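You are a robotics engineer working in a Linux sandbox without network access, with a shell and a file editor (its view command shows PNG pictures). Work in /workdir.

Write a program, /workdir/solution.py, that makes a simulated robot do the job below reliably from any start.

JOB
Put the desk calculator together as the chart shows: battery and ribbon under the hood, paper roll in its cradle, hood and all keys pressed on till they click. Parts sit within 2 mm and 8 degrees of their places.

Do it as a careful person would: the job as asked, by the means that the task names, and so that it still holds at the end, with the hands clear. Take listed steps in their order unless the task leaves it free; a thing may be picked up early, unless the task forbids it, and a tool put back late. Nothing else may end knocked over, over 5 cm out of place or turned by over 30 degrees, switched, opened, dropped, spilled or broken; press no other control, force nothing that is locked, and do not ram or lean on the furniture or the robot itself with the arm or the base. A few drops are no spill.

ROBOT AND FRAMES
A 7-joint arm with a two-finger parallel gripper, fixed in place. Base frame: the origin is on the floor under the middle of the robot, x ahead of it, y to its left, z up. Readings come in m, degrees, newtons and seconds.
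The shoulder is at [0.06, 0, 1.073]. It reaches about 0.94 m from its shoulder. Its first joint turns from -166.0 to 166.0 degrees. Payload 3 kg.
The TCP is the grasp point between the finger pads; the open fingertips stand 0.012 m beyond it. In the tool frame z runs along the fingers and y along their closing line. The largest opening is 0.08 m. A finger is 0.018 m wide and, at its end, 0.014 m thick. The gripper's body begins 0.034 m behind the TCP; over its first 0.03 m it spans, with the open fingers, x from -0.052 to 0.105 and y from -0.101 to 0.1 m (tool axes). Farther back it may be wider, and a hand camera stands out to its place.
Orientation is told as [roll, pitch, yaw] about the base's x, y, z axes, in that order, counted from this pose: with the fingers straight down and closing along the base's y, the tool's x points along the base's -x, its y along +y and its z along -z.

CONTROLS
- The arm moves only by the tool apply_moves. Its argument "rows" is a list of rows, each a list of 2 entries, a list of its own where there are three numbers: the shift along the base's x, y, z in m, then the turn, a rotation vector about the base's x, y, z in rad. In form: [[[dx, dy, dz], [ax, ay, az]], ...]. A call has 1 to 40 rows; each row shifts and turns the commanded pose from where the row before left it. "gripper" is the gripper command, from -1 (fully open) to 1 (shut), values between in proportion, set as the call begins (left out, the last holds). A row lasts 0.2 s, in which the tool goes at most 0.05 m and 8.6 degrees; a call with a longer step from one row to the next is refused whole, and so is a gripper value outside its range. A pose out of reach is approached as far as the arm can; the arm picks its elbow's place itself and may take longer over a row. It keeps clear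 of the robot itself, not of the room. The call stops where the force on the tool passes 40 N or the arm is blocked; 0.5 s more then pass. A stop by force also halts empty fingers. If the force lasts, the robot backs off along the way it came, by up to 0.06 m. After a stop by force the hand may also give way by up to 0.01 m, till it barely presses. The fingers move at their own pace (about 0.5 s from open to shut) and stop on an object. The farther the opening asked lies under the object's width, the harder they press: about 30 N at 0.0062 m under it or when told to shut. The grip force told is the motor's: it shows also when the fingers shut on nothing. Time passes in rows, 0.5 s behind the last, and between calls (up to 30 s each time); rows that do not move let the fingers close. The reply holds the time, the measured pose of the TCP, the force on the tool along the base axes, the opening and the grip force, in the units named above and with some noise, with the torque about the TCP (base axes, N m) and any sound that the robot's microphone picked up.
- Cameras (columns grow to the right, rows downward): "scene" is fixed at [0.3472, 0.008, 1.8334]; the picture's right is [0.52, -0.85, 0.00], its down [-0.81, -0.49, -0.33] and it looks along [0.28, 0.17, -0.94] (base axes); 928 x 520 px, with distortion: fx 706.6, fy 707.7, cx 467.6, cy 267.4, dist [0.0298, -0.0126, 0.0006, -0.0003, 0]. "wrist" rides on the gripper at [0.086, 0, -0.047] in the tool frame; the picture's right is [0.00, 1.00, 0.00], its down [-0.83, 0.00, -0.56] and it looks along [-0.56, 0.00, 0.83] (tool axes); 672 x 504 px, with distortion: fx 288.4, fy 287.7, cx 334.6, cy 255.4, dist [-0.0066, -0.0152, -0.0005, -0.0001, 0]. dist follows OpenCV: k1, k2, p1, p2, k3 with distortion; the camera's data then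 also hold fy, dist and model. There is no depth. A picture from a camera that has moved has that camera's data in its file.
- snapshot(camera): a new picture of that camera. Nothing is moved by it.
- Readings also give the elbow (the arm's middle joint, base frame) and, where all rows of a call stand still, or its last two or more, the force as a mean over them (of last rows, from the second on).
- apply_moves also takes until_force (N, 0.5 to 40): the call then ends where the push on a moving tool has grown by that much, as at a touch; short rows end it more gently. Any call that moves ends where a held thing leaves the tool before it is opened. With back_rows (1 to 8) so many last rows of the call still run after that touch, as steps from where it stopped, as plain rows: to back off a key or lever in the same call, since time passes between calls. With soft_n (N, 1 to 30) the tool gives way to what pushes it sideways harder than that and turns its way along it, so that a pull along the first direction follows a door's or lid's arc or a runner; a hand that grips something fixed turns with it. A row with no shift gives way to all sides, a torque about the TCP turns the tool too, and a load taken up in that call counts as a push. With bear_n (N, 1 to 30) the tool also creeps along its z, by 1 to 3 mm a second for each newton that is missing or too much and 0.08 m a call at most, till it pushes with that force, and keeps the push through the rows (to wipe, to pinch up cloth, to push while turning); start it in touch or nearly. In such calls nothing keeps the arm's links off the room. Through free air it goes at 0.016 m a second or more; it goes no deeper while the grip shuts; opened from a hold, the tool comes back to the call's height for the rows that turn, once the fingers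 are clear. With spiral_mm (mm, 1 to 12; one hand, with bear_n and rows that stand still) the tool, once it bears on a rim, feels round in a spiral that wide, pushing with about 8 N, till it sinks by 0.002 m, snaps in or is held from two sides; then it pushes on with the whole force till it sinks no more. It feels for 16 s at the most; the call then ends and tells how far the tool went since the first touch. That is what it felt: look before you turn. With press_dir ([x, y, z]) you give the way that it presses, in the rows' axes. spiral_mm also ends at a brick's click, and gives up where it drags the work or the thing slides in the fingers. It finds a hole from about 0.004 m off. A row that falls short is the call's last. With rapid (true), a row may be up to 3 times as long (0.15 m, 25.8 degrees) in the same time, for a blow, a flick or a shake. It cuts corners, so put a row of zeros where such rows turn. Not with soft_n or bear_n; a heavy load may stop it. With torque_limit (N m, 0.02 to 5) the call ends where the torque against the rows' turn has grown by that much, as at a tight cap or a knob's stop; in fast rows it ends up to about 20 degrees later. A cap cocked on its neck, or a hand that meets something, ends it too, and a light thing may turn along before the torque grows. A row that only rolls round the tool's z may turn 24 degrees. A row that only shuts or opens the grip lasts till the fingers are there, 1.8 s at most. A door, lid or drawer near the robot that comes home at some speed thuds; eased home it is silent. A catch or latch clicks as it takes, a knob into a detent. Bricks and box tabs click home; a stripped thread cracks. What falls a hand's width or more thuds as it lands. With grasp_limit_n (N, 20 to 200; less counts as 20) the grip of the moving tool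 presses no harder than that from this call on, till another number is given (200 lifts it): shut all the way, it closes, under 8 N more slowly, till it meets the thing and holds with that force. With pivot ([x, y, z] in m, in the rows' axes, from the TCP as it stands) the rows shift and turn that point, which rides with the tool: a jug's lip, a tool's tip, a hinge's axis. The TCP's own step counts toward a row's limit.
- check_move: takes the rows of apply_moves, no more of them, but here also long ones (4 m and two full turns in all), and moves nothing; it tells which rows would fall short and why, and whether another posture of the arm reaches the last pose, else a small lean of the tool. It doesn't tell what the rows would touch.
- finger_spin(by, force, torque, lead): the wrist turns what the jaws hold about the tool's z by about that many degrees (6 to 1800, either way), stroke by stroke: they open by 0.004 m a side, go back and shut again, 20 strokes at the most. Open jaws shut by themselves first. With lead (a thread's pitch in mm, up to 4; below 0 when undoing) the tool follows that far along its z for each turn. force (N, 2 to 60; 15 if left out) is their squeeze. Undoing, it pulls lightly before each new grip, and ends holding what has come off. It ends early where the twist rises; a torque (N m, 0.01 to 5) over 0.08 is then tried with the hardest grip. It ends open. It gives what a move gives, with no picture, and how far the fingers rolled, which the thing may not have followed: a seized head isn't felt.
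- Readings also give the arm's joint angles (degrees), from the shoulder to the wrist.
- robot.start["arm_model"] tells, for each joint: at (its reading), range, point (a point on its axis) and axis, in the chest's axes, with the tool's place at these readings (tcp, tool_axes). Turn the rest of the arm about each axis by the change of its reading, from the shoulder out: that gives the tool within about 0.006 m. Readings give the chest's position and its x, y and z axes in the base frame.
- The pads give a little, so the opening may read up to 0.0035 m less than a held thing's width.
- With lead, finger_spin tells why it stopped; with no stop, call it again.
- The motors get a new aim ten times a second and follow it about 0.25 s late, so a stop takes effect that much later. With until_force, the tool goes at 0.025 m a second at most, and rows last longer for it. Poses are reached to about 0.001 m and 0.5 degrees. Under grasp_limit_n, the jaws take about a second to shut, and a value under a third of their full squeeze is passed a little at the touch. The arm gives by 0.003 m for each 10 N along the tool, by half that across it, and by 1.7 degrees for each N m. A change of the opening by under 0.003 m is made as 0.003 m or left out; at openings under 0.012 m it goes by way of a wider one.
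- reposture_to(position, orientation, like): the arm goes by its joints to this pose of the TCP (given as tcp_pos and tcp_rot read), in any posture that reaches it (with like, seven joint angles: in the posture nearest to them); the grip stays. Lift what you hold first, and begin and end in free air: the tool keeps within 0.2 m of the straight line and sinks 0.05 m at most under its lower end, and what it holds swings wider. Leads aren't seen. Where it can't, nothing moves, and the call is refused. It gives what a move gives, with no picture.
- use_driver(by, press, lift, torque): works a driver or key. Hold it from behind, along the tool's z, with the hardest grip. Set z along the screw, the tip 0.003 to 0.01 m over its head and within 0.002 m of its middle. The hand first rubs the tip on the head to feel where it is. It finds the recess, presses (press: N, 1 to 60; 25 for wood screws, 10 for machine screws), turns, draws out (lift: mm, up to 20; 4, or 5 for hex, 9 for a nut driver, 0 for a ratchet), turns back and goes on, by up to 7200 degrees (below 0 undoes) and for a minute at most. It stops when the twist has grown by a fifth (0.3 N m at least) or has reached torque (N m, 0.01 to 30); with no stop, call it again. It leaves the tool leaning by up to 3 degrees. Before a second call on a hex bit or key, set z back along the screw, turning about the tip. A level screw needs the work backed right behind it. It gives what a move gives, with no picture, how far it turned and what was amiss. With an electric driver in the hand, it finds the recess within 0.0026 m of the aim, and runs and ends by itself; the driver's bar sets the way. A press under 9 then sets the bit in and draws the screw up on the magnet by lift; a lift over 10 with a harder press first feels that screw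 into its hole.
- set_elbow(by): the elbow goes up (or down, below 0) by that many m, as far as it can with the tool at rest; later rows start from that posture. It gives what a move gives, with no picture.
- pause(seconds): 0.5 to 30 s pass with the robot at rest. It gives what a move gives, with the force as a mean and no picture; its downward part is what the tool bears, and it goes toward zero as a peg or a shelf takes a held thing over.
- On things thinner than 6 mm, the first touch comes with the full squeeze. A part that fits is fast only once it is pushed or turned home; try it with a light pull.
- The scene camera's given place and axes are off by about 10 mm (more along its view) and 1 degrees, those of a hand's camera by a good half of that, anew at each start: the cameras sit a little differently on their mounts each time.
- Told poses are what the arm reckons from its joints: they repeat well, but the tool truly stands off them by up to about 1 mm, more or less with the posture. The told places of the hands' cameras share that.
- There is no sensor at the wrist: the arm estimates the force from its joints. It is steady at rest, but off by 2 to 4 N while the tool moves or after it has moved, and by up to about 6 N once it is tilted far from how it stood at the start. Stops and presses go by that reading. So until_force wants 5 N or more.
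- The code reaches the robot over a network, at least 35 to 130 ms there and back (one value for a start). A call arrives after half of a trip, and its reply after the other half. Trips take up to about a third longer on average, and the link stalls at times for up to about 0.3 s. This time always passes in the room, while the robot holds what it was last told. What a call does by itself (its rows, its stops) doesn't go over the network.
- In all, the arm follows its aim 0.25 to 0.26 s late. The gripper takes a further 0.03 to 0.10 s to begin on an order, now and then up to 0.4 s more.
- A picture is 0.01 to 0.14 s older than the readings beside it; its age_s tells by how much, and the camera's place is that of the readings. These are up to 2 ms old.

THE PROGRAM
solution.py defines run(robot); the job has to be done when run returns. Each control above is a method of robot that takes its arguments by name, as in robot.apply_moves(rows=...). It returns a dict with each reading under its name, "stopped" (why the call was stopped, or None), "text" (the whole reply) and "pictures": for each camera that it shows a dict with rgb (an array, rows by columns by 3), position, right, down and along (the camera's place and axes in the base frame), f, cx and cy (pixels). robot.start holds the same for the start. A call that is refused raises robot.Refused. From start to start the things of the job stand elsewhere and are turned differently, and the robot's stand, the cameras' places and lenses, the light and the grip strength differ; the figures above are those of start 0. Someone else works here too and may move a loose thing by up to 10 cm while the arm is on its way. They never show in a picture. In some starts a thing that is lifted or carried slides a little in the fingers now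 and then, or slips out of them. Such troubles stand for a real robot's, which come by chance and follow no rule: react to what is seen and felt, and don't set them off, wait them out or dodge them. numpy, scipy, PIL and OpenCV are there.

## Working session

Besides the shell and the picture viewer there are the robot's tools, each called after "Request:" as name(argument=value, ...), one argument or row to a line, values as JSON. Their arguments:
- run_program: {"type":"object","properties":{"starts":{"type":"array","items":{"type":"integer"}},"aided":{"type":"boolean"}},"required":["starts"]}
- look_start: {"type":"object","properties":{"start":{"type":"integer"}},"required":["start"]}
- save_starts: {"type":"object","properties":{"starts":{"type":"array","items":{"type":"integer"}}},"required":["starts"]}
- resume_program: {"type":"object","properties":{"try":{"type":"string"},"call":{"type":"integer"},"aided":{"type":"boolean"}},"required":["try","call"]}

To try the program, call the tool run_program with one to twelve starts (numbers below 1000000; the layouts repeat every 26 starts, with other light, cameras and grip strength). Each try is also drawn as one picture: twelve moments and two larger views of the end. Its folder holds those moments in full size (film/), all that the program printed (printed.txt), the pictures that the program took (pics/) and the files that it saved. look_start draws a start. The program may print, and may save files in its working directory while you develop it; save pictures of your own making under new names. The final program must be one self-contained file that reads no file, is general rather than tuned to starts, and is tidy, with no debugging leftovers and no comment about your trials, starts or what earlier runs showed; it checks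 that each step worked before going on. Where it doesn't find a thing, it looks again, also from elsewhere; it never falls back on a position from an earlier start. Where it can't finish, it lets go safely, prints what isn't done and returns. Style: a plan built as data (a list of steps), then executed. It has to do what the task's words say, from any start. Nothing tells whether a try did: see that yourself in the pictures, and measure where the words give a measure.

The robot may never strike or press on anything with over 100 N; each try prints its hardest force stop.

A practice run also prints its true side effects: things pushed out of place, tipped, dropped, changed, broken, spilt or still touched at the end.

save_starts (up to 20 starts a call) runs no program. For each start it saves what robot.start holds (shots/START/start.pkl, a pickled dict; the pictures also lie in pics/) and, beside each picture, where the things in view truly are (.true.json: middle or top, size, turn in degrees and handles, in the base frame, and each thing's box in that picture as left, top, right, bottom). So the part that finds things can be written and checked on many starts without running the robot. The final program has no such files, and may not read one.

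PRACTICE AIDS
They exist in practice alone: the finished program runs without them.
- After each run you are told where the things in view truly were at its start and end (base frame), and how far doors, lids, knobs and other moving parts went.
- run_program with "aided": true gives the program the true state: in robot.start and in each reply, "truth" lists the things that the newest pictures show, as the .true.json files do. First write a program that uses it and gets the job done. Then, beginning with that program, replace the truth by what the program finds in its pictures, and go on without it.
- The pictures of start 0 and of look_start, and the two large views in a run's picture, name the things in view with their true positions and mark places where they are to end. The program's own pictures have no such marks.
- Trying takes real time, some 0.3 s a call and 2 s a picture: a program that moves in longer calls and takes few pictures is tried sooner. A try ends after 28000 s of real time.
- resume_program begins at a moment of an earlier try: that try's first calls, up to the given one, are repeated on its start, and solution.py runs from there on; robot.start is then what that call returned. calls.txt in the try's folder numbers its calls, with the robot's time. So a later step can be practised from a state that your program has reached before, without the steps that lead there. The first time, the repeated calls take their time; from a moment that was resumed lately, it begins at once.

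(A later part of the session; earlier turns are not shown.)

```bash
cd /workdir && ls && wc -l src/* && cat mk.sh && cat dev/hooks.py && cat dev/exp6.py
```

```text
__pycache__
dev
mk.sh
pics
runs
shots
solution.py
src
start0
   16 src/00_head.py
   97 src/10_geometry.py
   40 src/20_models.py
  149 src/25_parts.py
  140 src/30_picture.py
  119 src/35_edges.py
  121 src/40_sight.py
  100 src/45_strays.py
  185 src/50_arm.py
  285 src/60_desk.py
  460 src/70_job.py
   56 src/80_plan.py
 1768 total
#!/bin/sh
cd /workdir; cat src/*.py > solution.py; for f in "$@"; do cat $f >> solution.py; done; python3 -m py_compile solution.py

# ======== dev hooks
import pickle,time,traceback,functools
import warnings; warnings.simplefilter("ignore")
CAP=2000
LOG=[];OUT=open('dev.txt','w');JOB=[None];T0=time.time();CALLS=[0]
def say(*a):
    print(*a,file=OUT,flush=True)
def fp(F,ref=None):
    if F is None: return 'None'
    if ref is not None: F=inv(ref)@F
    r=Rotation.from_matrix(F[:3,:3]).as_euler('xyz',degrees=True)
    return '[%.2f %.2f %.2f | %.1f %.1f %.1f]'%(*F[:3,3]*1e3,*r)
def calc():
    j=JOB[0]; return j.desk.calculator if j is not None and j.desk.calculator is not None else np.eye(4)
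_send=Arm.follow
def send(self,rows,opening=None,**o):
    r=_send(self,rows,opening,**o); s=self.state; CALLS[0]+=1
    e=(inv(calc())@self.tool-inv(calc())@rows[-1])[:3,3]*1e3
    say('   #%d t%.0f n%d'%(CALLS[0],s['time_s'],len(rows)),'' if opening is None else 'op%.0f'%(opening*1e3),'uf' if 'until_force' in o else 'spiral' if o else '',fp(self.tool@FINGERS_DOWN,calc()),'e(%.1f %.1f %.1f)'%tuple(e),'w%.1f'%(s['width']*1e3),'F(%.0f %.0f %.0f)'%tuple(s.get('mean force',s['force'])),'q(%.0f %.0f %.0f)'%tuple(s['joint angles'][i] for i in (0,2,6)),s.get('heard',''),'TOUCH '+r[14:50] if r and "row's line" in r else r or '')
    return r
Arm.follow=send
def look(self):
    data=self.robot.snapshot(camera="wrist"); CALLS[0]+=1
    j=JOB[0]; d=dict(data['pictures']['wrist']); rgb=d.pop('rgb')
    LOG.append(dict(data=d,jpg=cv2.imencode('.png',np.asarray(rgb))[1],tool=self.tool,opening=self.opening,truth=data.get('truth'),tag='/'.join(STACK),mount=self.mount,calc=j.desk.calculator,held=j.held and j.held.name,hold=j.tool_on_part,seated=[p.name for p in j.desk.seated],lying={p.name:f for p,f in j.desk.lying.items()}))
    say('   #%d look %d'%(CALLS[0],len(LOG)-1))
    hand = finger_boxes(self.opening + 1 * MM) + HAND_BODY[:1]
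    return Picture(data['pictures']['wrist'], self.mount, [box.at(self.tool) for box in hand])
Arm.look=look
_ov=Arm.overview
def overview(self):
    CALLS[0]+=1; return _ov(self)
Arm.overview=overview
_st=Arm.straighten
def straighten(self):
    CALLS[0]+=1; _st(self); say('   #%d STRAIGHTEN'%CALLS[0],self.state['joint angles'],self.state['stopped'])
Arm.straighten=straighten
STACK=[]
def wrap(cls,name,show=None,stack=True):
    f=getattr(cls,name)
    @functools.wraps(f)
    def g(self,*a,**k):
        if cls is Job: JOB[0]=self
        if time.time()-T0>CAP: raise RuntimeError('time cap')
        label=name+''.join(':'+x.name for x in a if isinstance(x,Part))
        if stack: STACK.append(label); say(' '*len(STACK)+label,'real %.0f'%(time.time()-T0))
        try:
            r=f(self,*a,**k)
            if show: say('     ->',name,show(self,r,*a))
            return r
        except Trouble as t:
            say('     TROUBLE',label,t); raise
        except Exception:
            say('     CRASH',traceback.format_exc()); raise
        finally:
            if stack: STACK.pop()
    setattr(cls,name,g)
for n in ('find_calculator','find_chart','relocate_calculator','survey','install','set_down','insert','press','withdraw','approach','recover','find','inspect','review','track_down','trim'):
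    if hasattr(Job,n): wrap(Job,n)
wrap(Job,'calibrate',lambda j,r:(np.round(untwist(j.arm.mount)*[1e3,1e3,1e3,57.3,57.3,57.3],2),fp(j.desk.calculator),fp(j.desk.chart,j.desk.calculator)))
wrap(Job,'pick',lambda j,r,*a:fp(j.tool_on_part@FINGERS_DOWN)+str(r))
wrap(Job,'study',lambda j,r,p,f:(r,fp(f),fp(j.desk.lying.get(p))))
wrap(Desk,'hunt',lambda d,r,pics,p,*a:[('%.2f'%s.score,fp(s.frame)) for s in r[:3]],False)
wrap(Desk,'free_place',lambda d,r,*a:(fp(r[0]),fp(r[1])),False)
wrap(Job,'plan_grip',lambda j,r,*a:(fp(r[0].tool@FINGERS_DOWN),r[0].purpose,round(r[1]*1e3),round(r[0].cost)),False)
wrap(Job,'seen_near_seat',lambda j,r,*a:(a[0].name,r is not None),False)
wrap(Desk,'notice',lambda d,r,*a:' '.join('%s:%.2f'%(p.name,s.score) for p,s in r.items()),False)
INN=[0]
_n=Desk.notice
def notice(self,p,*a):
    INN[0]=1
    try: return _n(self,p,*a)
    finally: INN[0]=0
Desk.notice=notice
def wrapf(name,show):
    f=globals()[name]
    def g(*a,**k):
        r=f(*a,**k); t=show(r,*a)
        if t: say('     ->',name,t)
        return r
    globals()[name]=g
wrapf('fit_calculator',lambda r,p,s,*a:None if 'calibrate' in STACK else (fp(r[0],s),round(r[1],2),r[2]))
wrapf('spot_chart',lambda r,*a:('%.2f'%r[0],fp(r[1],calc())))
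wrapf('examine',lambda r,p,part,f,c:(r.part.name,round(float(r.score),2),fp(r.frame,f)) if STACK[-1][:4]=='appr' and not INN[0] else None)
wrapf('fit_part',lambda r,p,part,f,*a:(fp(r[0],f),round(r[1],2),round(float(print_match(p,part,r[0])),2)) if STACK and (STACK[-1].split(':')[0] in('insert','install','inspect','review') or len(a)>1 and a[1] is ON_SEAT) else None)
PLAN=[Step(s.task,getattr(Job,s.action.__name__),s.arguments,s.vital) for s in PLAN]
_run=run
def run(robot):
    try: _run(robot)
    except Exception: say(traceback.format_exc()); print(traceback.format_exc()[-600:])
    j=JOB[0]
    pickle.dump(dict(log=LOG,mount=j.arm.mount,calc=j.desk.calculator,chart=j.desk.chart),open('log.pkl','wb'))
    print('seated',len(j.desk.seated),'real %.0f'%(time.time()-T0))
# deliberate drops of the later keys over the key plate; battery set in off centre
CAP=3600
_ins=Job.insert; DONE=set(); RNG=[None]
def insert(self,part):
    arm,desk=self.arm,self.desk
    if RNG[0] is None: RNG[0]=np.random.default_rng(int(abs(desk.calculator[0,3])*1e6)+SEED)
    rng=RNG[0]
    if part in DONE or not isinstance(part,Key) or rng.random()>PDROP(PARTS.index(part)-4):
        DONE.add(part); return _ins(self,part)
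    DONE.add(part)
    here=arm.tool[:3,3].copy(); seat=desk.seat(part)[:3,3]
    back=unit((here-seat)*[1,1,0]); p=seat+back*rng.uniform(0.003,0.07)+UP*0.034
    goal=pose(*p-seat)@desk.seat(part)@self.tool_on_part
    start=pose(*back*0.035)@goal
    while desk.clearance(np.r_[hand(start,0.03),carry(start@inv(self.tool_on_part),part.skin)],part)<0.009: start=raised(start,0.005); goal=raised(goal,0.005)
    self.travel(start)
    arm.follow(arm.path([pose(*-back*0.03)@goal],0.018),opening=arm.opening+0.012)
    arm.aim=arm.tool
    arm.set_opening(0)
    say('   DROPPED',part.name)
    raise Trouble('test drop')
Job.insert=insert
SEED=0
PDROP=lambda k:0.2 if k<7 else 0.55
```

```bash
cd /workdir && cat src/00_head.py src/10_geometry.py src/20_models.py src/25_parts.py
```

```text
"""Put the desk calculator together as its chart shows."""

from collections import Counter
from dataclasses import dataclass
from functools import lru_cache
from itertools import islice, product

import cv2
import numpy as np
from numpy.linalg import inv
from scipy.interpolate import CubicSpline
from scipy.ndimage import maximum_filter1d
from scipy.optimize import least_squares, minimize
from scipy.spatial import ConvexHull, Delaunay, cKDTree
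from scipy.spatial.transform import Rotation
from scipy.special import ndtr

# ---------------------------------------------------------------- geometry

MM = 0.001
UP = np.array([0.0, 0.0, 1.0])


def pose(x=0.0, y=0.0, z=0.0, yaw=0.0, pitch=0.0, roll=0.0):
    """A 4 x 4 transform; the angles are in degrees."""
    result = np.eye(4)
    result[:3, :3] = Rotation.from_euler("xyz", [roll, pitch, yaw], degrees=True).as_matrix()
    result[:3, 3] = x, y, z
    return result


def twist(step):
    """The transform of a shift (m) and a rotation vector (rad)."""
    result = np.eye(4)
    result[:3, :3] = cv2.Rodrigues(np.array(step[3:], float))[0]
    result[:3, 3] = step[:3]
    return result


def untwist(transform):
    return np.r_[transform[:3, 3], Rotation.from_matrix(transform[:3, :3]).as_rotvec()]


def carry(transform, points):
    return np.asarray(points) @ transform[:3, :3].T + transform[:3, 3]


def raised(transform, height):
    result = transform.copy()
    result[2, 3] += height
    return result


def yaw_of(transform):
    return np.degrees(np.arctan2(-transform[0, 1], transform[1, 1]))


def tilt_of(transform):
    return np.degrees(np.arccos(np.clip(transform[2, 2], -1, 1)))


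def apart(a, b):
    """The level distance between two poses."""
    return np.linalg.norm(a[:2, 3] - b[:2, 3])


def tilt_and_turn(a, b):
    """The angle between two poses, in degrees."""
    return np.degrees(np.linalg.norm(untwist(inv(a) @ b)[3:]))


def unit(vectors):
    return vectors / (np.linalg.norm(vectors, axis=-1, keepdims=True) + 1e-12)


def normalised(values):
    return unit(values - values.mean(-1, keepdims=True))


def grid(*axes):
    return np.stack(np.meshgrid(*axes, indexing="ij"), -1).reshape(-1, len(axes))


class Box:
    """A box between two corners (mm) in a frame."""

    def __init__(self, low, high, frame=np.eye(4)):
        self.low, self.high, self.frame = np.array(low) * MM, np.array(high) * MM, frame

    def at(self, frame):
        return Box(self.low / MM, self.high / MM, frame @ self.frame)

    def corners(self, inset=0.0):
        return carry(self.frame, grid(*zip(self.low + inset, self.high - inset)))

    def points(self, spacing):
        counts = np.ceil((self.high - self.low) / spacing).astype(int) + 1
        points = grid(*map(np.linspace, self.low, self.high, counts))
        return carry(self.frame, points[((points == self.low) | (points == self.high)).any(1)])

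    def distance(self, points):
        """How far points lie outside the box; below zero inside."""
        local = carry(inv(self.frame), points)
        over = np.maximum(self.low - local, local - self.high)
        return np.linalg.norm(np.maximum(over, 0), axis=-1) + np.minimum(over.max(-1), 0)

    def hides(self, eye, points, margin=0.0):
        """Which points the box covers when they are seen from the eye."""
        start = carry(inv(self.frame), eye)
        way = carry(inv(self.frame), points) - start + 1e-12
        a, b = (self.low - margin - start) / way, (self.high + margin - start) / way
        enter, leave = np.minimum(a, b).max(-1), np.maximum(a, b).min(-1)
        return (enter < leave) & (enter < 1) & (leave > 0)

# ---------------------------------------------------------------- the robot and the fixed things (mm)

SHOULDER = np.array([0.06, 0.0, 1.073])
UPPER_ARM, FOREARM, FOREARM_KINK = 0.3266, 0.3928, np.radians(12.1)
WRIST_OFFSET, HAND_LENGTH = 0.088, 0.207
FINGERS_DOWN = np.diag([-1.0, 1.0, -1.0, 1.0])
FINGERTIP = 12 * MM
FULL_OPENING = 80 * MM
HAND_BODY = [Box((-22, -102, -64), (22, 102, -34)), Box((-33, -104, -125), (33, 104, -64)),
             Box((-53, -26, -105), (0, 26, -34)), Box((66, -20, -80), (106, 20, -34)),
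             Box((20, -10, -125), (90, 10, -65)), Box((-55, -55, -290), (55, 55, -125))]


def azimuth(point):
    """The direction in which the robot faces a point."""
    return np.degrees(np.arctan2(point[1] - SHOULDER[1], point[0] - SHOULDER[0]))


def finger_boxes(opening):
    half = opening / 2 / MM
    steps = [(-6, 12, 9, 14.5), (-12, -6, 9, 18), (-18, -12, 9, 22), (-40, -18, 11, 26.5)]
    return [Box((-side, low, back), (side, high, front)) for back, front, side, thick in steps
            for low, high in ((half, half + thick), (-half - thick, -half))]


NOMINAL_DESK = 0.78
DECK = Box((-105, -102.5, 0), (105, 102.5, 36))
PLATE = Box((-98, -98, 36.5), (20, 20, 36.6))
STEM = [Box((-5, -5, -5), (5, 5, 0)), Box((-2, -2, 0), (2, 2, 9))]  # about the seat of its key
BAY = Box((43, -94, 36), (87, 14, 43.4))
DISPLAY = [Box((-98, 0, -21), (20, 42.5, 0), pose(0, 40 * MM, 36 * MM, roll=45)), Box((-98, 70, 36), (20, 98, 66))]
CRADLE = Box((32, 45, 36), (98, 86, 56))

CHART_LEAN = 60.0
CHART = Box((-206, 0, -6), (206, 298, 0), twist([0, 0, 0, np.radians(CHART_LEAN), 0, 0]))
CHART_BERTH = Box((-212, 0, -6), (212, 304, 6), CHART.frame)
CHART_PRINT = [((-206, 0, 206, 298), 1.0), ((-192, 12, 54, 252), 0.6), ((-177, 188, -51, 231), 0.15),
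               ((-26, 183, 42, 236), 1.0), ((-182, 18, -44, 155), 0.3), ((-177, 23, -83, 150), 0.75),
               ((-21, 18, 39, 153), 0.95), ((-9, 90, 26, 141), 0.15), ((-6, 28, 24, 79), 0.2)]

# ---------------------------------------------------------------- the parts (mm)

# Print as strokes: (contrast, width, "x,y x,y ... | ...") through points about the part's middle.
PRINT = {
    "7": [(-1, 1.6, "-2.6,5 2.5,4.9 | 2.4,4.2 -0.1,-0.2 -1.2,-3.7")],
    "8": [(-1, 1.5, "-0.1,5.1 2.2,4.2 2,2 -0.1,0.9 -2,2.2 -2,4.1 -0.1,5.1 | 0,0.9 1.9,0.2 2.6,-2.4 -0.1,-3.7 -2.5,-2.1 -1.7,0.2 0,0.9")],
    "9": [(-1, 1.4, "-0.1,5 2,4 2.2,1.3 0.1,0.1 -2.1,0.9 -2.1,3.9 -0.1,5 | 2.7,2.6 2.3,-1.9 -0.1,-3.6 -2.3,-2.7 | -2.2,-6 2.3,-5.9")],
    "C": [(1, 2.1, "3.5,3.4 0.9,4.8 -3.1,3.2 -3,-2.2 1.1,-3.8 3.6,-2.1")],
    "4": [(-1, 1.4, "1.6,4.8 1.6,-3.8 | 0.8,4.8 -3.2,-1 | -3.2,-1.6 3.1,-1.8")],
    "5": [(-1, 1.5, "2,4.9 -2.2,4.6 | -2.1,4.7 -2.3,0.8 | -2.3,0.8 1.6,0.9 2.5,-2.3 -0.1,-3.9 -2.4,-2.8")],
    "6": [(-1, 1.4, "0.4,1 2.1,0.2 2.4,-2.4 0.5,-3.9 -2,-2.9 -1.9,0 0.4,1 | -2.7,-1.1 -2.1,3.1 0.1,4.8 2.1,3.9 | -2.6,-6.2 2.6,-6.2")],
    "ST": [(1, 1.4, "-1.2,3.4 -4.1,4.1 -5.8,2.3 -3.4,0.9 -0.8,-0.6 -2.6,-2.7 -6,-1.7 | 1.3,3.9 6.5,3.9 | 3.8,3.9 3.8,-2.6")],
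    "1": [(-1, 1.6, "0.2,4.7 0.2,-3.8 | 0,4.8 -2.3,3.9 | -2.3,-3.9 2.5,-3.9")],
    "2": [(-1, 1.5, "-2.7,3.7 0,5 2.1,2.7 -0.5,-0.6 -2.8,-3 | -2.9,-3.6 2.3,-3.7")],
    "3": [(-1, 1.5, "-2.4,3.6 -0.5,4.7 2.3,3.5 0.6,0.3 | 0,0.6 2.6,-1.6 0.4,-4 -2.6,-2.6")],
    "ADD": [(1, 1.1, "-6.4,-0.9 -5.1,2.6 | -4.7,2.5 -3.3,-1 | -6,0.1 -3.8,-0.1 | -1.6,2.6 -1.7,-1.1 | -1.6,2.6 0.9,2.1 1.3,-0.4 -1.8,-1.1 | 3.2,2.5 3.1,-1 | 3.2,2.6 5.8,2 6,-0.5 3,-1")],
    "0": [(-1, 1.6, "0.1,4.9 2.3,3.1 2.1,-2 0.3,-3.7 -1.9,-2.4 -2.3,2.8 0.1,4.9")],
    "00": [(1, 1.6, "-3.6,4.3 -1.8,3 -1.7,-1.6 -3.6,-3.2 -5.7,-1.6 -5.6,3.1 -3.6,4.3 | 3.6,4.3 5.4,3.1 5.5,-1.6 3.6,-3.2 1.5,-1.6 1.7,3.1 3.6,4.3")],
    "battery": [(-1, 1.8, "-5.3,5.7 -3.3,4.3 -3.3,1.7 -5.2,0.4 -7.8,1 -8.1,4.5 -5.3,5.7 | -2.8,2.9 -3.2,-2 -5.8,-3.8 -8.1,-2.8 | 0.4,5.7 3.8,-3.6 | 8,5.6 4.7,-3.6"),
                (-1, 11, "-14,18 14,18"), (-0.3, 2.6, "-9.3,-12.1 9.3,-12.1")],
    "ribbon": [(0.16, 16, "0,1 0.1,1"), (0.4, 4.6, "0,1 0.1,1"), (1, 3.5, "-10.7,16.25 10.7,16.25"), (1, 3.5, "-10.7,19.75 10.7,19.75"), (0.2, 4, "-10,-15.5 10,-15.5")],
    "hood": [(1, 54, "0,-34 0,34")],
    "roll": [(1, 50, "-7,0 7,0")],
}


def drawn(strokes, points, blur):
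    """The shade of a print at points of its face."""
    flat, shade = points[:, :2] / MM, np.zeros(len(points))
    for contrast, width, paths in strokes:
        distance = np.full(len(points), np.inf)
        for path in paths.split("|"):
            knots = np.array([knot.split(",") for knot in path.split()], float)
            ends = "periodic" if (knots[0] == knots[-1]).all() else "natural"
            curve = CubicSpline(np.linspace(0, 1, len(knots)), knots, bc_type=ends)(np.linspace(0, 1, 80))
            distance = np.minimum(distance, cKDTree(curve).query(flat)[0])
        shade += contrast * (ndtr((width / 2 - distance) / blur) - ndtr((-width / 2 - distance) / blur))
    return shade


DISC = grid(np.arange(-8, 9), np.arange(-8, 9), [0])
DISC = DISC[np.linalg.norm(DISC, axis=1) < 8.3]
TURNS = np.arange(0, 360, 10)
# The turns that lay a part on each of its faces: upright, on a side, upside down.
FACES = [pose(), pose(roll=90), pose(roll=-90), pose(pitch=90), pose(pitch=-90), pose(roll=180)]


def face_of(frame):
    """The face that a part in this pose lies on."""
    return int(np.argmax([face[2, :3] @ frame[2, :3] for face in FACES]))


class Part:
    """A part; its frame lies in the middle of its underside, and has the calculator's axes when it is seated."""
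    printed = True
    tint = (0.2, 0.5, 0.3)    # the mix of red, green and blue that shows its print best, also under glare
    rounding = 1.5 * MM
    coarseness = 1.0          # mm between the points of the disc that it is recognised by
    turns = (0, 180)          # turns that leave its outline as it is
    slips = ()                # by how much a fit of its outline is apt to be off
    depths = (9 * MM, 9 * MM)  # how far the fingers reach down its sides, closing along its y and along its x
    least_depth = np.inf      # how far they must reach down at least, where there is no room for more
    closings = (90,)          # the hand's turns from which it can be seated
    entry = 8 * MM            # height over its seat from which it is guided
    rest = 0.0                # height at which it lies before it is pressed
    let_go = 2 * MM           # greatest height at which it may be let go
    play = 2 * MM             # how far it may slide in the fingers and still be seated
    clicks = False
    firmness = 10.0           # N
    plainness = 0.66          # the share of its outline that shows in any surroundings

    def __init__(self, name, size, seat):
        self.name, self.size, self.seat = name, np.array(size) * MM, pose(*np.array(seat) * MM)
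        self.height, self.middle = self.size[2], pose(z=self.size[2] / 2)
        self.box = Box((-size[0] / 2, -size[1] / 2, 0), (size[0] / 2, size[1] / 2, size[2]))
        self.skin = self.box.points(4 * MM)
        self.hull = self.corners()
        self.face = self.print_points()
        self.shades = drawn(PRINT[name], self.face, 0.6)
        disc = DISC * self.coarseness * MM
        self.templates = normalised(np.float32([drawn(PRINT[name], carry(pose(yaw=-turn), disc), 0.8 * self.coarseness)
                                                for turn in TURNS]))

    def corners(self):
        return self.box.corners(self.rounding)

    def print_points(self):
        x, y = self.size[:2] / 2 - 2 * MM
        return grid(np.linspace(-x, x, 19), np.linspace(-y, y, 31), [self.height])

    def lying_on(self, face):
        """The part's pose when it lies on that face over the origin, and its size along the axes then."""
        size = np.abs(FACES[face][:3, :3]) @ self.size
        return pose(z=size[2] / 2) @ FACES[face] @ inv(self.middle), size


class Battery(Part):
    tint, coarseness = (0.3, 0.7, -0.9), 1.3


class Ribbon(Part):
    tint, coarseness = (0.56, -0.85, 0.59), 1.3


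class Key(Part):
    depths, least_depth = (5 * MM, 5 * MM), 3.3 * MM
    closings = (0, 90)
    entry, rest, let_go = 9 * MM, 1 * MM, 7 * MM
    clicks, firmness = True, 36.0

    def __init__(self, name, x, y, wide=18.7, long=18.7):
        super().__init__(name, (wide, long, 14.1), (x, y, 41))
        if wide == long:
            self.turns = (0, 90, 180, 270)

    def print_points(self):
        axis = np.linspace(-7.2, 7.2, 19) * MM
        return grid(axis, axis, [self.height])


class Hood(Part):
    printed, coarseness = False, 9.0
    slips = (pose(y=-9 * MM), pose(y=9 * MM))
    depths = (14 * MM, 14 * MM)
    rest, let_go = 1 * MM, 4 * MM
    clicks, firmness, plainness = True, 36.0, 0.53


class Roll(Part):
    printed, coarseness, rounding = False, 5.5, 0.0
    slips = (pose(yaw=45), pose(yaw=90), pose(yaw=135))
    depths = (28 * MM, 16 * MM)
    entry, let_go, play, firmness = 17 * MM, 4 * MM, 3 * MM, 0.0

    def corners(self):
        length, radius = self.size[:2] / 2
        return np.array([(end, radius * np.cos(angle), radius * (1 + np.sin(angle)))
                         for end in (-length, length) for angle in np.radians(np.arange(0, 360, 10))])


# In the chart's order; the keys so that nearly each one has room for the fingers on two opposite sides.
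PARTS = [Battery("battery", (26.4, 44.7, 17.9), (65, -66.7, 36.2)),
         Ribbon("ribbon", (29.4, 43.2, 17.9), (65, -13, 36.2)),
         Hood("hood", (50.7, 114.3, 26.7), (65, -40, 36)),
         Roll("roll", (57, 45, 45), (65, 66, 39.5)),
         Key("1", -81, -53), Key("2", -53, -53), Key("0", -67, -81, wide=46.7), Key("ADD", 3, -67, long=46.7),
         Key("00", -25, -81), Key("C", 3, 3), Key("9", -25, 3), Key("ST", 3, -25), Key("7", -81, 3),
         Key("8", -53, 3), Key("4", -81, -25), Key("6", -25, -25), Key("3", -25, -53), Key("5", -53, -25)]
```

```bash
cd /workdir && cat src/30_picture.py src/35_edges.py src/40_sight.py
```

```text
# ---------------------------------------------------------------- pictures

# Colour axes in which the desk's grain and shadows count for little.
OFF_WOOD = np.float32([[0.22, 0.17, 0.11], [-0.44, 0.0, 0.90], [-0.50, 0.83, -0.24]]).T


class Picture:
    """A picture with its camera; mount corrects the camera's told place."""

    def __init__(self, data, mount=np.eye(4), hand=()):
        self.rgb = np.asarray(data["rgb"], np.float32)
        self.greyness = (self.rgb[..., 2] - self.rgb[..., 0]) / (self.rgb.sum(2) + 30)
        self.off_wood = self.rgb @ OFF_WOOD
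        self.focus = np.array([data["f"], data.get("fy", data["f"])])
        self.centre = np.array([data["cx"], data["cy"]])
        self.lens = data.get("dist", np.zeros(5))
        self.told = np.eye(4)
        self.told[:3, :3] = Rotation.from_matrix(np.c_[data["right"], data["down"], data["along"]]).as_matrix()
        self.told[:3, 3] = data["position"]
        self.hand = hand
        self.remount(mount)

    def remount(self, mount):
        self.frame = self.told @ mount
        self.eye = self.frame[:3, 3]

    def project(self, points):
        """The pixels of points in the base frame; far outside the picture for those out of view."""
        local = (points - self.eye) @ self.frame[:3, :3]
        depth = np.maximum(local[..., 2], 1e-6)
        x, y = local[..., 0] / depth, local[..., 1] / depth
        k1, k2, p1, p2, k3 = self.lens
        r = np.minimum(x * x + y * y, 2.6)
        bend = 1 + r * (k1 + r * (k2 + r * k3)) + 2 * np.clip(p1 * y + p2 * x, -0.1, 0.1)
        return np.clip(np.stack([x * bend + p2 * r, y * bend + p1 * r], -1) * self.focus + self.centre, -9e3, 9e3)

    def sees(self, points, covers=(), margin=1 * MM):
        """Which points are in the picture, and covered neither by the hand nor by the given boxes."""
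        pixels = self.project(points)
        seen = ((pixels > 4) & (pixels < np.array(self.rgb.shape[1::-1]) - 5)).all(-1)
        for box in [*self.hand, *covers]:
            seen[seen] = ~box.hides(self.eye, points[seen], margin)
        return seen

    def read(self, image, points):
        return interpolate(image, self.project(points))


def interpolate(image, pixels):
    """The values of an image between its pixels."""
    pixels = np.clip(pixels, 0, np.array(image.shape[1::-1]) - 1.001)
    column, row = pixels[..., 0].astype(int), pixels[..., 1].astype(int)
    a, b = (pixels[..., 0] - column).astype(np.float32), (pixels[..., 1] - row).astype(np.float32)
    if image.ndim == 3:
        a, b = a[..., None], b[..., None]
    return ((image[row, column] * (1 - a) + image[row, column + 1] * a) * (1 - b)
            + (image[row + 1, column] * (1 - a) + image[row + 1, column + 1] * a) * b)


def blurred(image, sigma):
    return cv2.GaussianBlur(image, (0, 0), sigma)


def search(picture, image, pattern, centre, reach, step, yaws, covers=()):
    """Slide and turn a pattern of points and values over the desk; gives the pose at which it correlates best."""
    points, values = pattern
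    half, rim = int(reach / step), int(np.linalg.norm(points[:, :2], axis=1).max() / step) + 1
    axis = np.arange(-half - rim, half + rim + 1) * step
    heights, layer_of = np.unique(points[:, 2], return_inverse=True)
    layers = []
    for height in heights:
        floor = centre + grid(axis, axis, [height])
        seen = picture.sees(floor, covers)
        layer = picture.read(image, floor)
        layer[~seen] = layer[seen].mean() if seen.any() else 0
        layers.append(layer.reshape(len(axis), len(axis)))
    squares = [layer * layer for layer in layers]
    weights, size = normalised(values).astype(np.float32), 2 * half + 1
    floor_variance = len(points) * (0.15 * image.std()) ** 2
    best = (-1.0, None)
    for yaw in yaws:
        total, square, match = np.zeros((3, size, size), np.float32)
        cells = np.round(carry(pose(yaw=yaw), points)[:, :2] / step).astype(int) + rim
        for (i, j), k, weight in zip(cells, layer_of, weights):
            window = np.s_[i:i + size, j:j + size]
            total += layers[k][window]
            square += squares[k][window]
            match += layers[k][window] * weight
        score = match / np.sqrt(np.maximum(square - total * total / len(points), 0) + floor_variance)
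        i, j = np.unravel_index(score.argmax(), score.shape)
        if score[i, j] > best[0]:
            best = (float(score[i, j]), pose(*(centre + [(i - half) * step, (j - half) * step, 0]), yaw))
    return best[1]


def polish(pictures, images, pattern, start, covers=()):
    """Move a pattern on the desk to where it correlates best with several pictures."""
    points, values = pattern
    seen = [picture.sees(carry(start, points), covers) for picture in pictures]
    used = [(picture, image, points[s], normalised(values[s]), s.mean())
            for picture, image, s in zip(pictures, images, seen) if s.mean() > 0.3]
    if not used:
        return 0.0, start

    def moved(p):
        return start @ pose(p[0] * MM, p[1] * MM, 0, p[2])

    def misfit(p):
        scores = [normalised(picture.read(image, carry(moved(p), own))) @ wanted
                  for picture, image, own, wanted, _ in used]
        return -np.average(scores, weights=[entry[-1] for entry in used])

    options = {"initial_simplex": np.r_[np.zeros((1, 3)), 4 * np.eye(3)], "xatol": 0.1, "fatol": 1e-3}
    result = minimize(misfit, np.zeros(3), method="Nelder-Mead", options=options)
    return -result.fun, moved(result.x)


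def spot_calculator(picture, near, reach, step, yaws, covered=(), covers=()):
    """The rough pose of the light deck with its dark key plate and bay, but for the places that parts cover."""
    points = grid(np.arange(-101.5, 103, 7), np.arange(-100, 36, 7), [37]) * MM
    for box in covered:
        points = points[box.distance(points) > 9 * MM]
    pattern = points, 1.0 - ((PLATE.distance(points) < 1 * MM) | (BAY.distance(points) < 0))
    image = blurred(picture.rgb[..., 0], 1.5)
    score, frame = polish([picture], [image], pattern, search(picture, image, pattern, near, reach, step, yaws, covers), covers)
    return frame if score > 0.6 else None


def spot_chart(pictures, near, covers=()):
    """How well the chart's print, facing the robot, is seen in its darker surroundings, and the chart's pose."""
    flat = grid(np.arange(-231, 232, 14), np.arange(7, 325, 16), [0])
    values = np.full(len(flat), 0.3)
    for (left, bottom, right, top), value in CHART_PRINT:
        values[((flat[:, :2] > (left, bottom)) & (flat[:, :2] < (right, top))).all(1)] = value
    pattern, images = (carry(CHART.frame, flat * MM), values), [blurred(picture.rgb[..., 2], 3.5) for picture in pictures]
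    guesses = [search(picture, image, pattern, near, 0.4, 0.009, azimuth(near) + np.arange(-150, -29, 4), covers)
               for picture, image in zip(pictures, images)]
    _, frame = max((polish(pictures, images, pattern, guess, covers) for guess in guesses), key=lambda fit: fit[0])
    return polish(pictures, images, pattern, frame, covers)

# ---------------------------------------------------------------- exact fits


@dataclass
class Edges:
    """Points on a thing's outline (in its own frame), and where a picture shows them."""
    picture: Picture
    points: np.ndarray
    pixels: np.ndarray
    normals: np.ndarray
    expected: int

    def misfit(self, frame):
        return ((self.picture.project(carry(frame, self.points)) - self.pixels) * self.normals).sum(1)


def along(start, end, spacing, skip):
    length = np.linalg.norm(end - start)
    count = int((length - 2 * skip) / spacing)
    return start + unit(end - start) * np.linspace(skip, length - skip, max(count, 0))[:, None]


def outline(picture, frame, corners, rounding, spacing):
    """Points, tangents and outward directions on the outline of a convex thing with rounded edges."""
    eye = carry(inv(frame), picture.eye)
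    local = carry(inv(picture.frame) @ frame, corners)
    flat = local[:, :2] / np.maximum(local[:, 2:], 1e-3)
    ring = corners[cv2.convexHull(flat.astype(np.float32), returnPoints=False)[:, 0]]
    found = []
    for start, end in zip(ring, np.roll(ring, -1, 0)):
        outward = unit(np.cross(end - start, start - eye))
        outward *= np.sign(outward @ (start - corners.mean(0)))
        points = along(start, end, spacing, spacing / 2) if np.linalg.norm(end - start) > 2 * spacing else [(start + end) / 2]
        found += [(point + rounding * outward, unit(end - start), outward) for point in points]
    return np.array(found).reshape(-1, 3, 3).transpose(1, 0, 2)


def find_edges(picture, image, frame, rim, reach, covers=(), least=8.0):
    """Look across an expected outline for the strongest step: in a grey image, dark inside to light outside."""
    points, tangents, outward = rim
    seen = picture.sees(carry(frame, points), covers)
    points, tangents, outward = points[seen], tangents[seen], outward[seen]
    pixels = picture.project(carry(frame, points))
    tangent = unit(picture.project(carry(frame, points + tangents * MM / 10)) - pixels)
    normal = tangent[:, ::-1] * [-1, 1]
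    normal *= np.sign(((picture.project(carry(frame, points + outward * MM / 10)) - pixels) * normal).sum(1))[:, None]
    offsets = np.arange(-reach - 1, reach + 1.01, 0.25)
    line = pixels[:, None] + normal[:, None] * offsets[:, None]
    profile = sum(interpolate(image, line + side * tangent[:, None]) for side in (-1.2, 0, 1.2)) / 3
    slope, offsets = profile[:, 8:] - profile[:, :-8], offsets[4:-4]
    strength = np.linalg.norm(slope, axis=2) if image.ndim == 3 else np.maximum(slope, 0)
    peak = (strength[:, 1:-1] >= strength[:, :-2]) & (strength[:, 1:-1] >= strength[:, 2:])
    merit = peak * strength[:, 1:-1] * np.exp(-0.5 * (offsets[1:-1] / reach) ** 2)
    index, best = np.arange(len(points)), merit.argmax(1) + 1
    around = np.clip(best[:, None] + np.arange(-4, 5), 0, len(offsets) - 1)
    crest = np.maximum(strength[index[:, None], around] - 0.7 * strength[index, best][:, None], 0) + 1e-9
    offset = (crest * offsets[around]).sum(1) / crest.sum(1)
    good = merit[index, best - 1] > least
    return Edges(picture, points[good], (pixels + normal * offset[:, None])[good], normal[good], len(points))


def softened(misfit, scale):
    """Residuals whose squares grow only slowly for outliers."""
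    return np.sign(misfit) * np.sqrt(np.log1p((misfit / scale) ** 2))


def agreement(edges, frame):
    """The share of the expected edge points that lie where the pose has them, and their number."""
    hits = sum(int((np.abs(e.misfit(frame)) < 1.0).sum()) for e in edges)
    return hits / max(sum(e.expected for e in edges), 1), hits


def calculator_edges(picture, frame, reach, covered, covers=()):
    """The dark outlines of the key plate and, while it is bare, of the bay."""
    covers = [box.at(frame) for box in (*covered, *DISPLAY, CRADLE)] + list(covers)
    red = picture.rgb[..., 0]
    plate = outline(picture, frame, PLATE.corners(), 0, 4 * MM)
    edges = [find_edges(picture, red, frame, plate, reach, covers + [BAY.at(frame)], 14)]
    if not any(box.distance(BAY.corners()).max() < 1 * MM for box in covered):
        edges.append(find_edges(picture, red, frame, outline(picture, frame, BAY.corners(), 0, 6 * MM), reach, covers, 14))
    return edges


def fit_calculator(pictures, start, covered=(), covers=(), reaches=(8, 4, 2)):
    """The calculator's pose from its edges; also the share and number of edge points that agree."""
    step, leeway = np.zeros(6), np.array([0.02, 0.02, 0.001, 0.001, 0.001, 0.1])
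    for reach in reaches:
        edges = [e for p in pictures for e in calculator_edges(p, start @ twist(step), reach, covered, covers)]

        def residuals(p):
            misfit = np.concatenate([e.misfit(start @ twist(p)) for e in edges])
            return np.r_[softened(misfit, reach / 4), p / leeway]

        step = least_squares(residuals, step, x_scale=leeway, max_nfev=25).x
    frame = start @ twist(step)
    return (frame, *agreement(edges, frame))


def fit_mount(pictures, starts, mount):
    """How the hand's camera really sits, and the calculator's pose, from several views of the calculator."""
    leeway = np.r_[[0.01] * 3, [0.02] * 3, 0.05, 0.05, 0.0005, 0.1]
    edges = [calculator_edges(picture, frame, 2, ()) for picture, frame in zip(pictures, starts)]
    x, y, yaw = *starts[0][:2, 3], yaw_of(starts[0])

    def frame_of(p):
        return pose(x + p[6], y + p[7], NOMINAL_DESK + p[8], yaw + np.degrees(p[9]))

    def residuals(p):
        for picture in pictures:
            picture.remount(twist(p[:6]))
        return np.concatenate([e.misfit(frame_of(p)) for own in edges for e in own])

    found = np.r_[untwist(mount), np.zeros(4)]
    for scale in (8, 2, 0.6):
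        found = least_squares(lambda p: np.r_[softened(residuals(p), scale) / 3, p / leeway], found, x_scale=leeway).x
    for picture in pictures:
        picture.remount(twist(found[:6]))
    return twist(found[:6]), frame_of(found)

# ---------------------------------------------------------------- finding the parts

ON_DESK = np.array([0.01, 0.01, 0.0005, 0.003, 0.003, 0.3])
ON_SEAT = np.array([0.005, 0.005, 0.0005, 0.02, 0.02, 0.1])
WIDE_REACHES = (14, 8, 4, 2, 1.5)


@dataclass
class Sighting:
    part: Part
    frame: np.ndarray
    score: float


def propose(picture, parts, covers, desk):
    """Poses on the desk at which a picture looks like one of the parts, the likeliest first."""
    found, middle = [], picture.eye[:2] + 0.1 * unit(picture.frame[:2, 2])
    for kind in {type(part) for part in parts}:
        group = [part for part in parts if type(part) is kind]
        step, level = kind.coarseness * MM, desk + group[0].height * (1 if kind.printed else 0.5)
        axis = np.arange(-0.22 - 9 * step, 0.22 + 9 * step, step)
        floor = grid(middle[0] + axis, middle[1] + axis, [level])
        image = picture.rgb @ np.float32(kind.tint) if kind.printed else picture.greyness
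        layer = blurred(picture.read(image, floor).reshape(len(axis), -1), 0.5)
        mean = cv2.blur(layer, (11, 11))
        spread = np.sqrt(np.maximum(cv2.blur(layer * layer, (11, 11)) - mean * mean, 0))
        cells = np.argwhere(spread[8:-8, 8:-8] > (0.09 * mean[8:-8, 8:-8] + 2 if kind.printed else 0.005)) + 8
        places = floor.reshape(len(axis), -1, 3)[tuple(cells.T)]
        seen = picture.sees(places, covers) & (np.linalg.norm(places[:, :2] - picture.eye[:2], axis=1) < 0.27)
        cells, places = cells[seen], places[seen]
        patches = normalised(layer[cells[:, :1] + DISC[:, 0], cells[:, 1:] + DISC[:, 1]])
        for part in group if len(cells) else []:
            match = patches @ part.templates.T
            best = match.max(1)
            for _ in range(3):
                k = best.argmax()
                if best[k] > 0.6:
                    found.append(Sighting(part, pose(*places[k, :2], desk, TURNS[match[k].argmax()]), float(best[k])))
                best[np.linalg.norm(places - places[k], axis=1) < part.size.min()] = 0
    return sorted(found, key=lambda sighting: -sighting.score)


class Print:
    """A part's print as one picture should show it, apart from the uneven light on its face."""

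    def __init__(self, picture, part, frame, covers):
        seen = picture.sees(carry(frame, part.face), covers)
        self.picture, self.points, self.visible = picture, part.face[seen], seen.mean() > 0.5
        self.image = picture.rgb @ np.float32(part.tint)
        if self.visible:
            x, y = self.points[:, :2].T / MM
            self.light = np.linalg.qr(np.c_[np.ones(len(x)), x, y, x * x, x * y, y * y])[0]
            self.wanted = self.evened(part.shades[seen])

    def evened(self, shades):
        return unit(shades - self.light @ (shades @ self.light))

    def shown(self, frame):
        return self.evened(self.picture.read(self.image, carry(frame, self.points)))


def print_match(pictures, part, frame, covers=()):
    """How well the pictures show the part's print at this pose; glare in one of them counts for little."""
    prints = [Print(picture, part, frame, covers) for picture in pictures]
    matches = [own.shown(frame) @ own.wanted for own in prints if own.visible] or [0.0]
    return (np.mean(matches) + max(matches)) / 2


def fit_part(pictures, part, start, covers=(), leeway=ON_DESK, reaches=(5, 2.5, 1.5), with_print=True):
    """The pose that fits a part's outline and print best, and the share of its outline that agrees."""
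    prints = [Print(picture, part, start, covers) for picture in pictures if part.printed and with_print]
    step, leeway = np.zeros(7), np.r_[leeway, 0.4]  # the last unknown: by how many pixels blur swells the outline
    widths = np.minimum(leeway, [0.1 * MM] * 3 + [0.005] * 3 + [0.1])
    for reach in reaches:
        frame = start @ twist(step[:6])
        edges = [find_edges(picture, picture.off_wood, frame,
                            outline(picture, frame, part.hull, part.rounding, part.size.sum() / 30), reach, covers)
                 for picture in pictures]

        def residuals(p):
            moved = start @ twist(p[:6])
            outlines = [softened(e.misfit(moved) + p[6], max(reach / 4, 0.5)) for e in edges]
            shades = [8 * (own.shown(moved) - own.wanted) for own in prints if own.visible]
            return np.concatenate([*outlines, *shades, p / leeway])

        def slopes(p):
            here = residuals(p)
            return np.stack([(residuals(p + change) - here) / change.sum() for change in np.diag(widths)], 1)

        step = least_squares(residuals, step, slopes, x_scale=leeway, max_nfev=8, xtol=1e-3).x
    frame = start @ twist(step[:6])
    return frame, agreement(edges, frame)[0]


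def best_views(pictures, part, frame, covers, count=3):
    """The nearest pictures that show most of the part."""
    good = [picture for picture in pictures if picture.sees(carry(frame, part.hull), covers).mean() > 0.6]
    return sorted(good, key=lambda picture: np.linalg.norm(picture.eye - frame[:3, 3]))[:count]


def examine(pictures, part, frame, covers):
    """Fit a part near a rough pose, read which one it is and how it is turned, and score the fit."""
    views = best_views(pictures, part, frame, covers)
    if not views:
        return Sighting(part, frame, 0.0)
    if not part.printed:
        fits = [fit_part(views, part, frame, covers, reaches=WIDE_REACHES)]
        fits += [fit_part(views, part, fits[0][0] @ slip, covers, reaches=WIDE_REACHES) for slip in part.slips]
        return Sighting(part, *max(fits, key=lambda fit: fit[1]))

    def match(option):
        return print_match(views, *option, covers)

    if not isinstance(part, Key):
        _, frame = max(((part, frame @ pose(yaw=turn)) for turn in TURNS), key=match)
    frame, _ = fit_part(views, part, frame, covers, reaches=(5, 2.5), with_print=False)
    alike = [other for other in PARTS if (other.size == part.size).all()]
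    part, frame = max(((other, frame @ pose(yaw=turn)) for other in alike for turn in part.turns), key=match)
    frame, share = fit_part(views, part, frame, covers, reaches=(2.5, 1.5))
    return Sighting(part, frame, np.sqrt(max(match((part, frame)), 0) * share))
```

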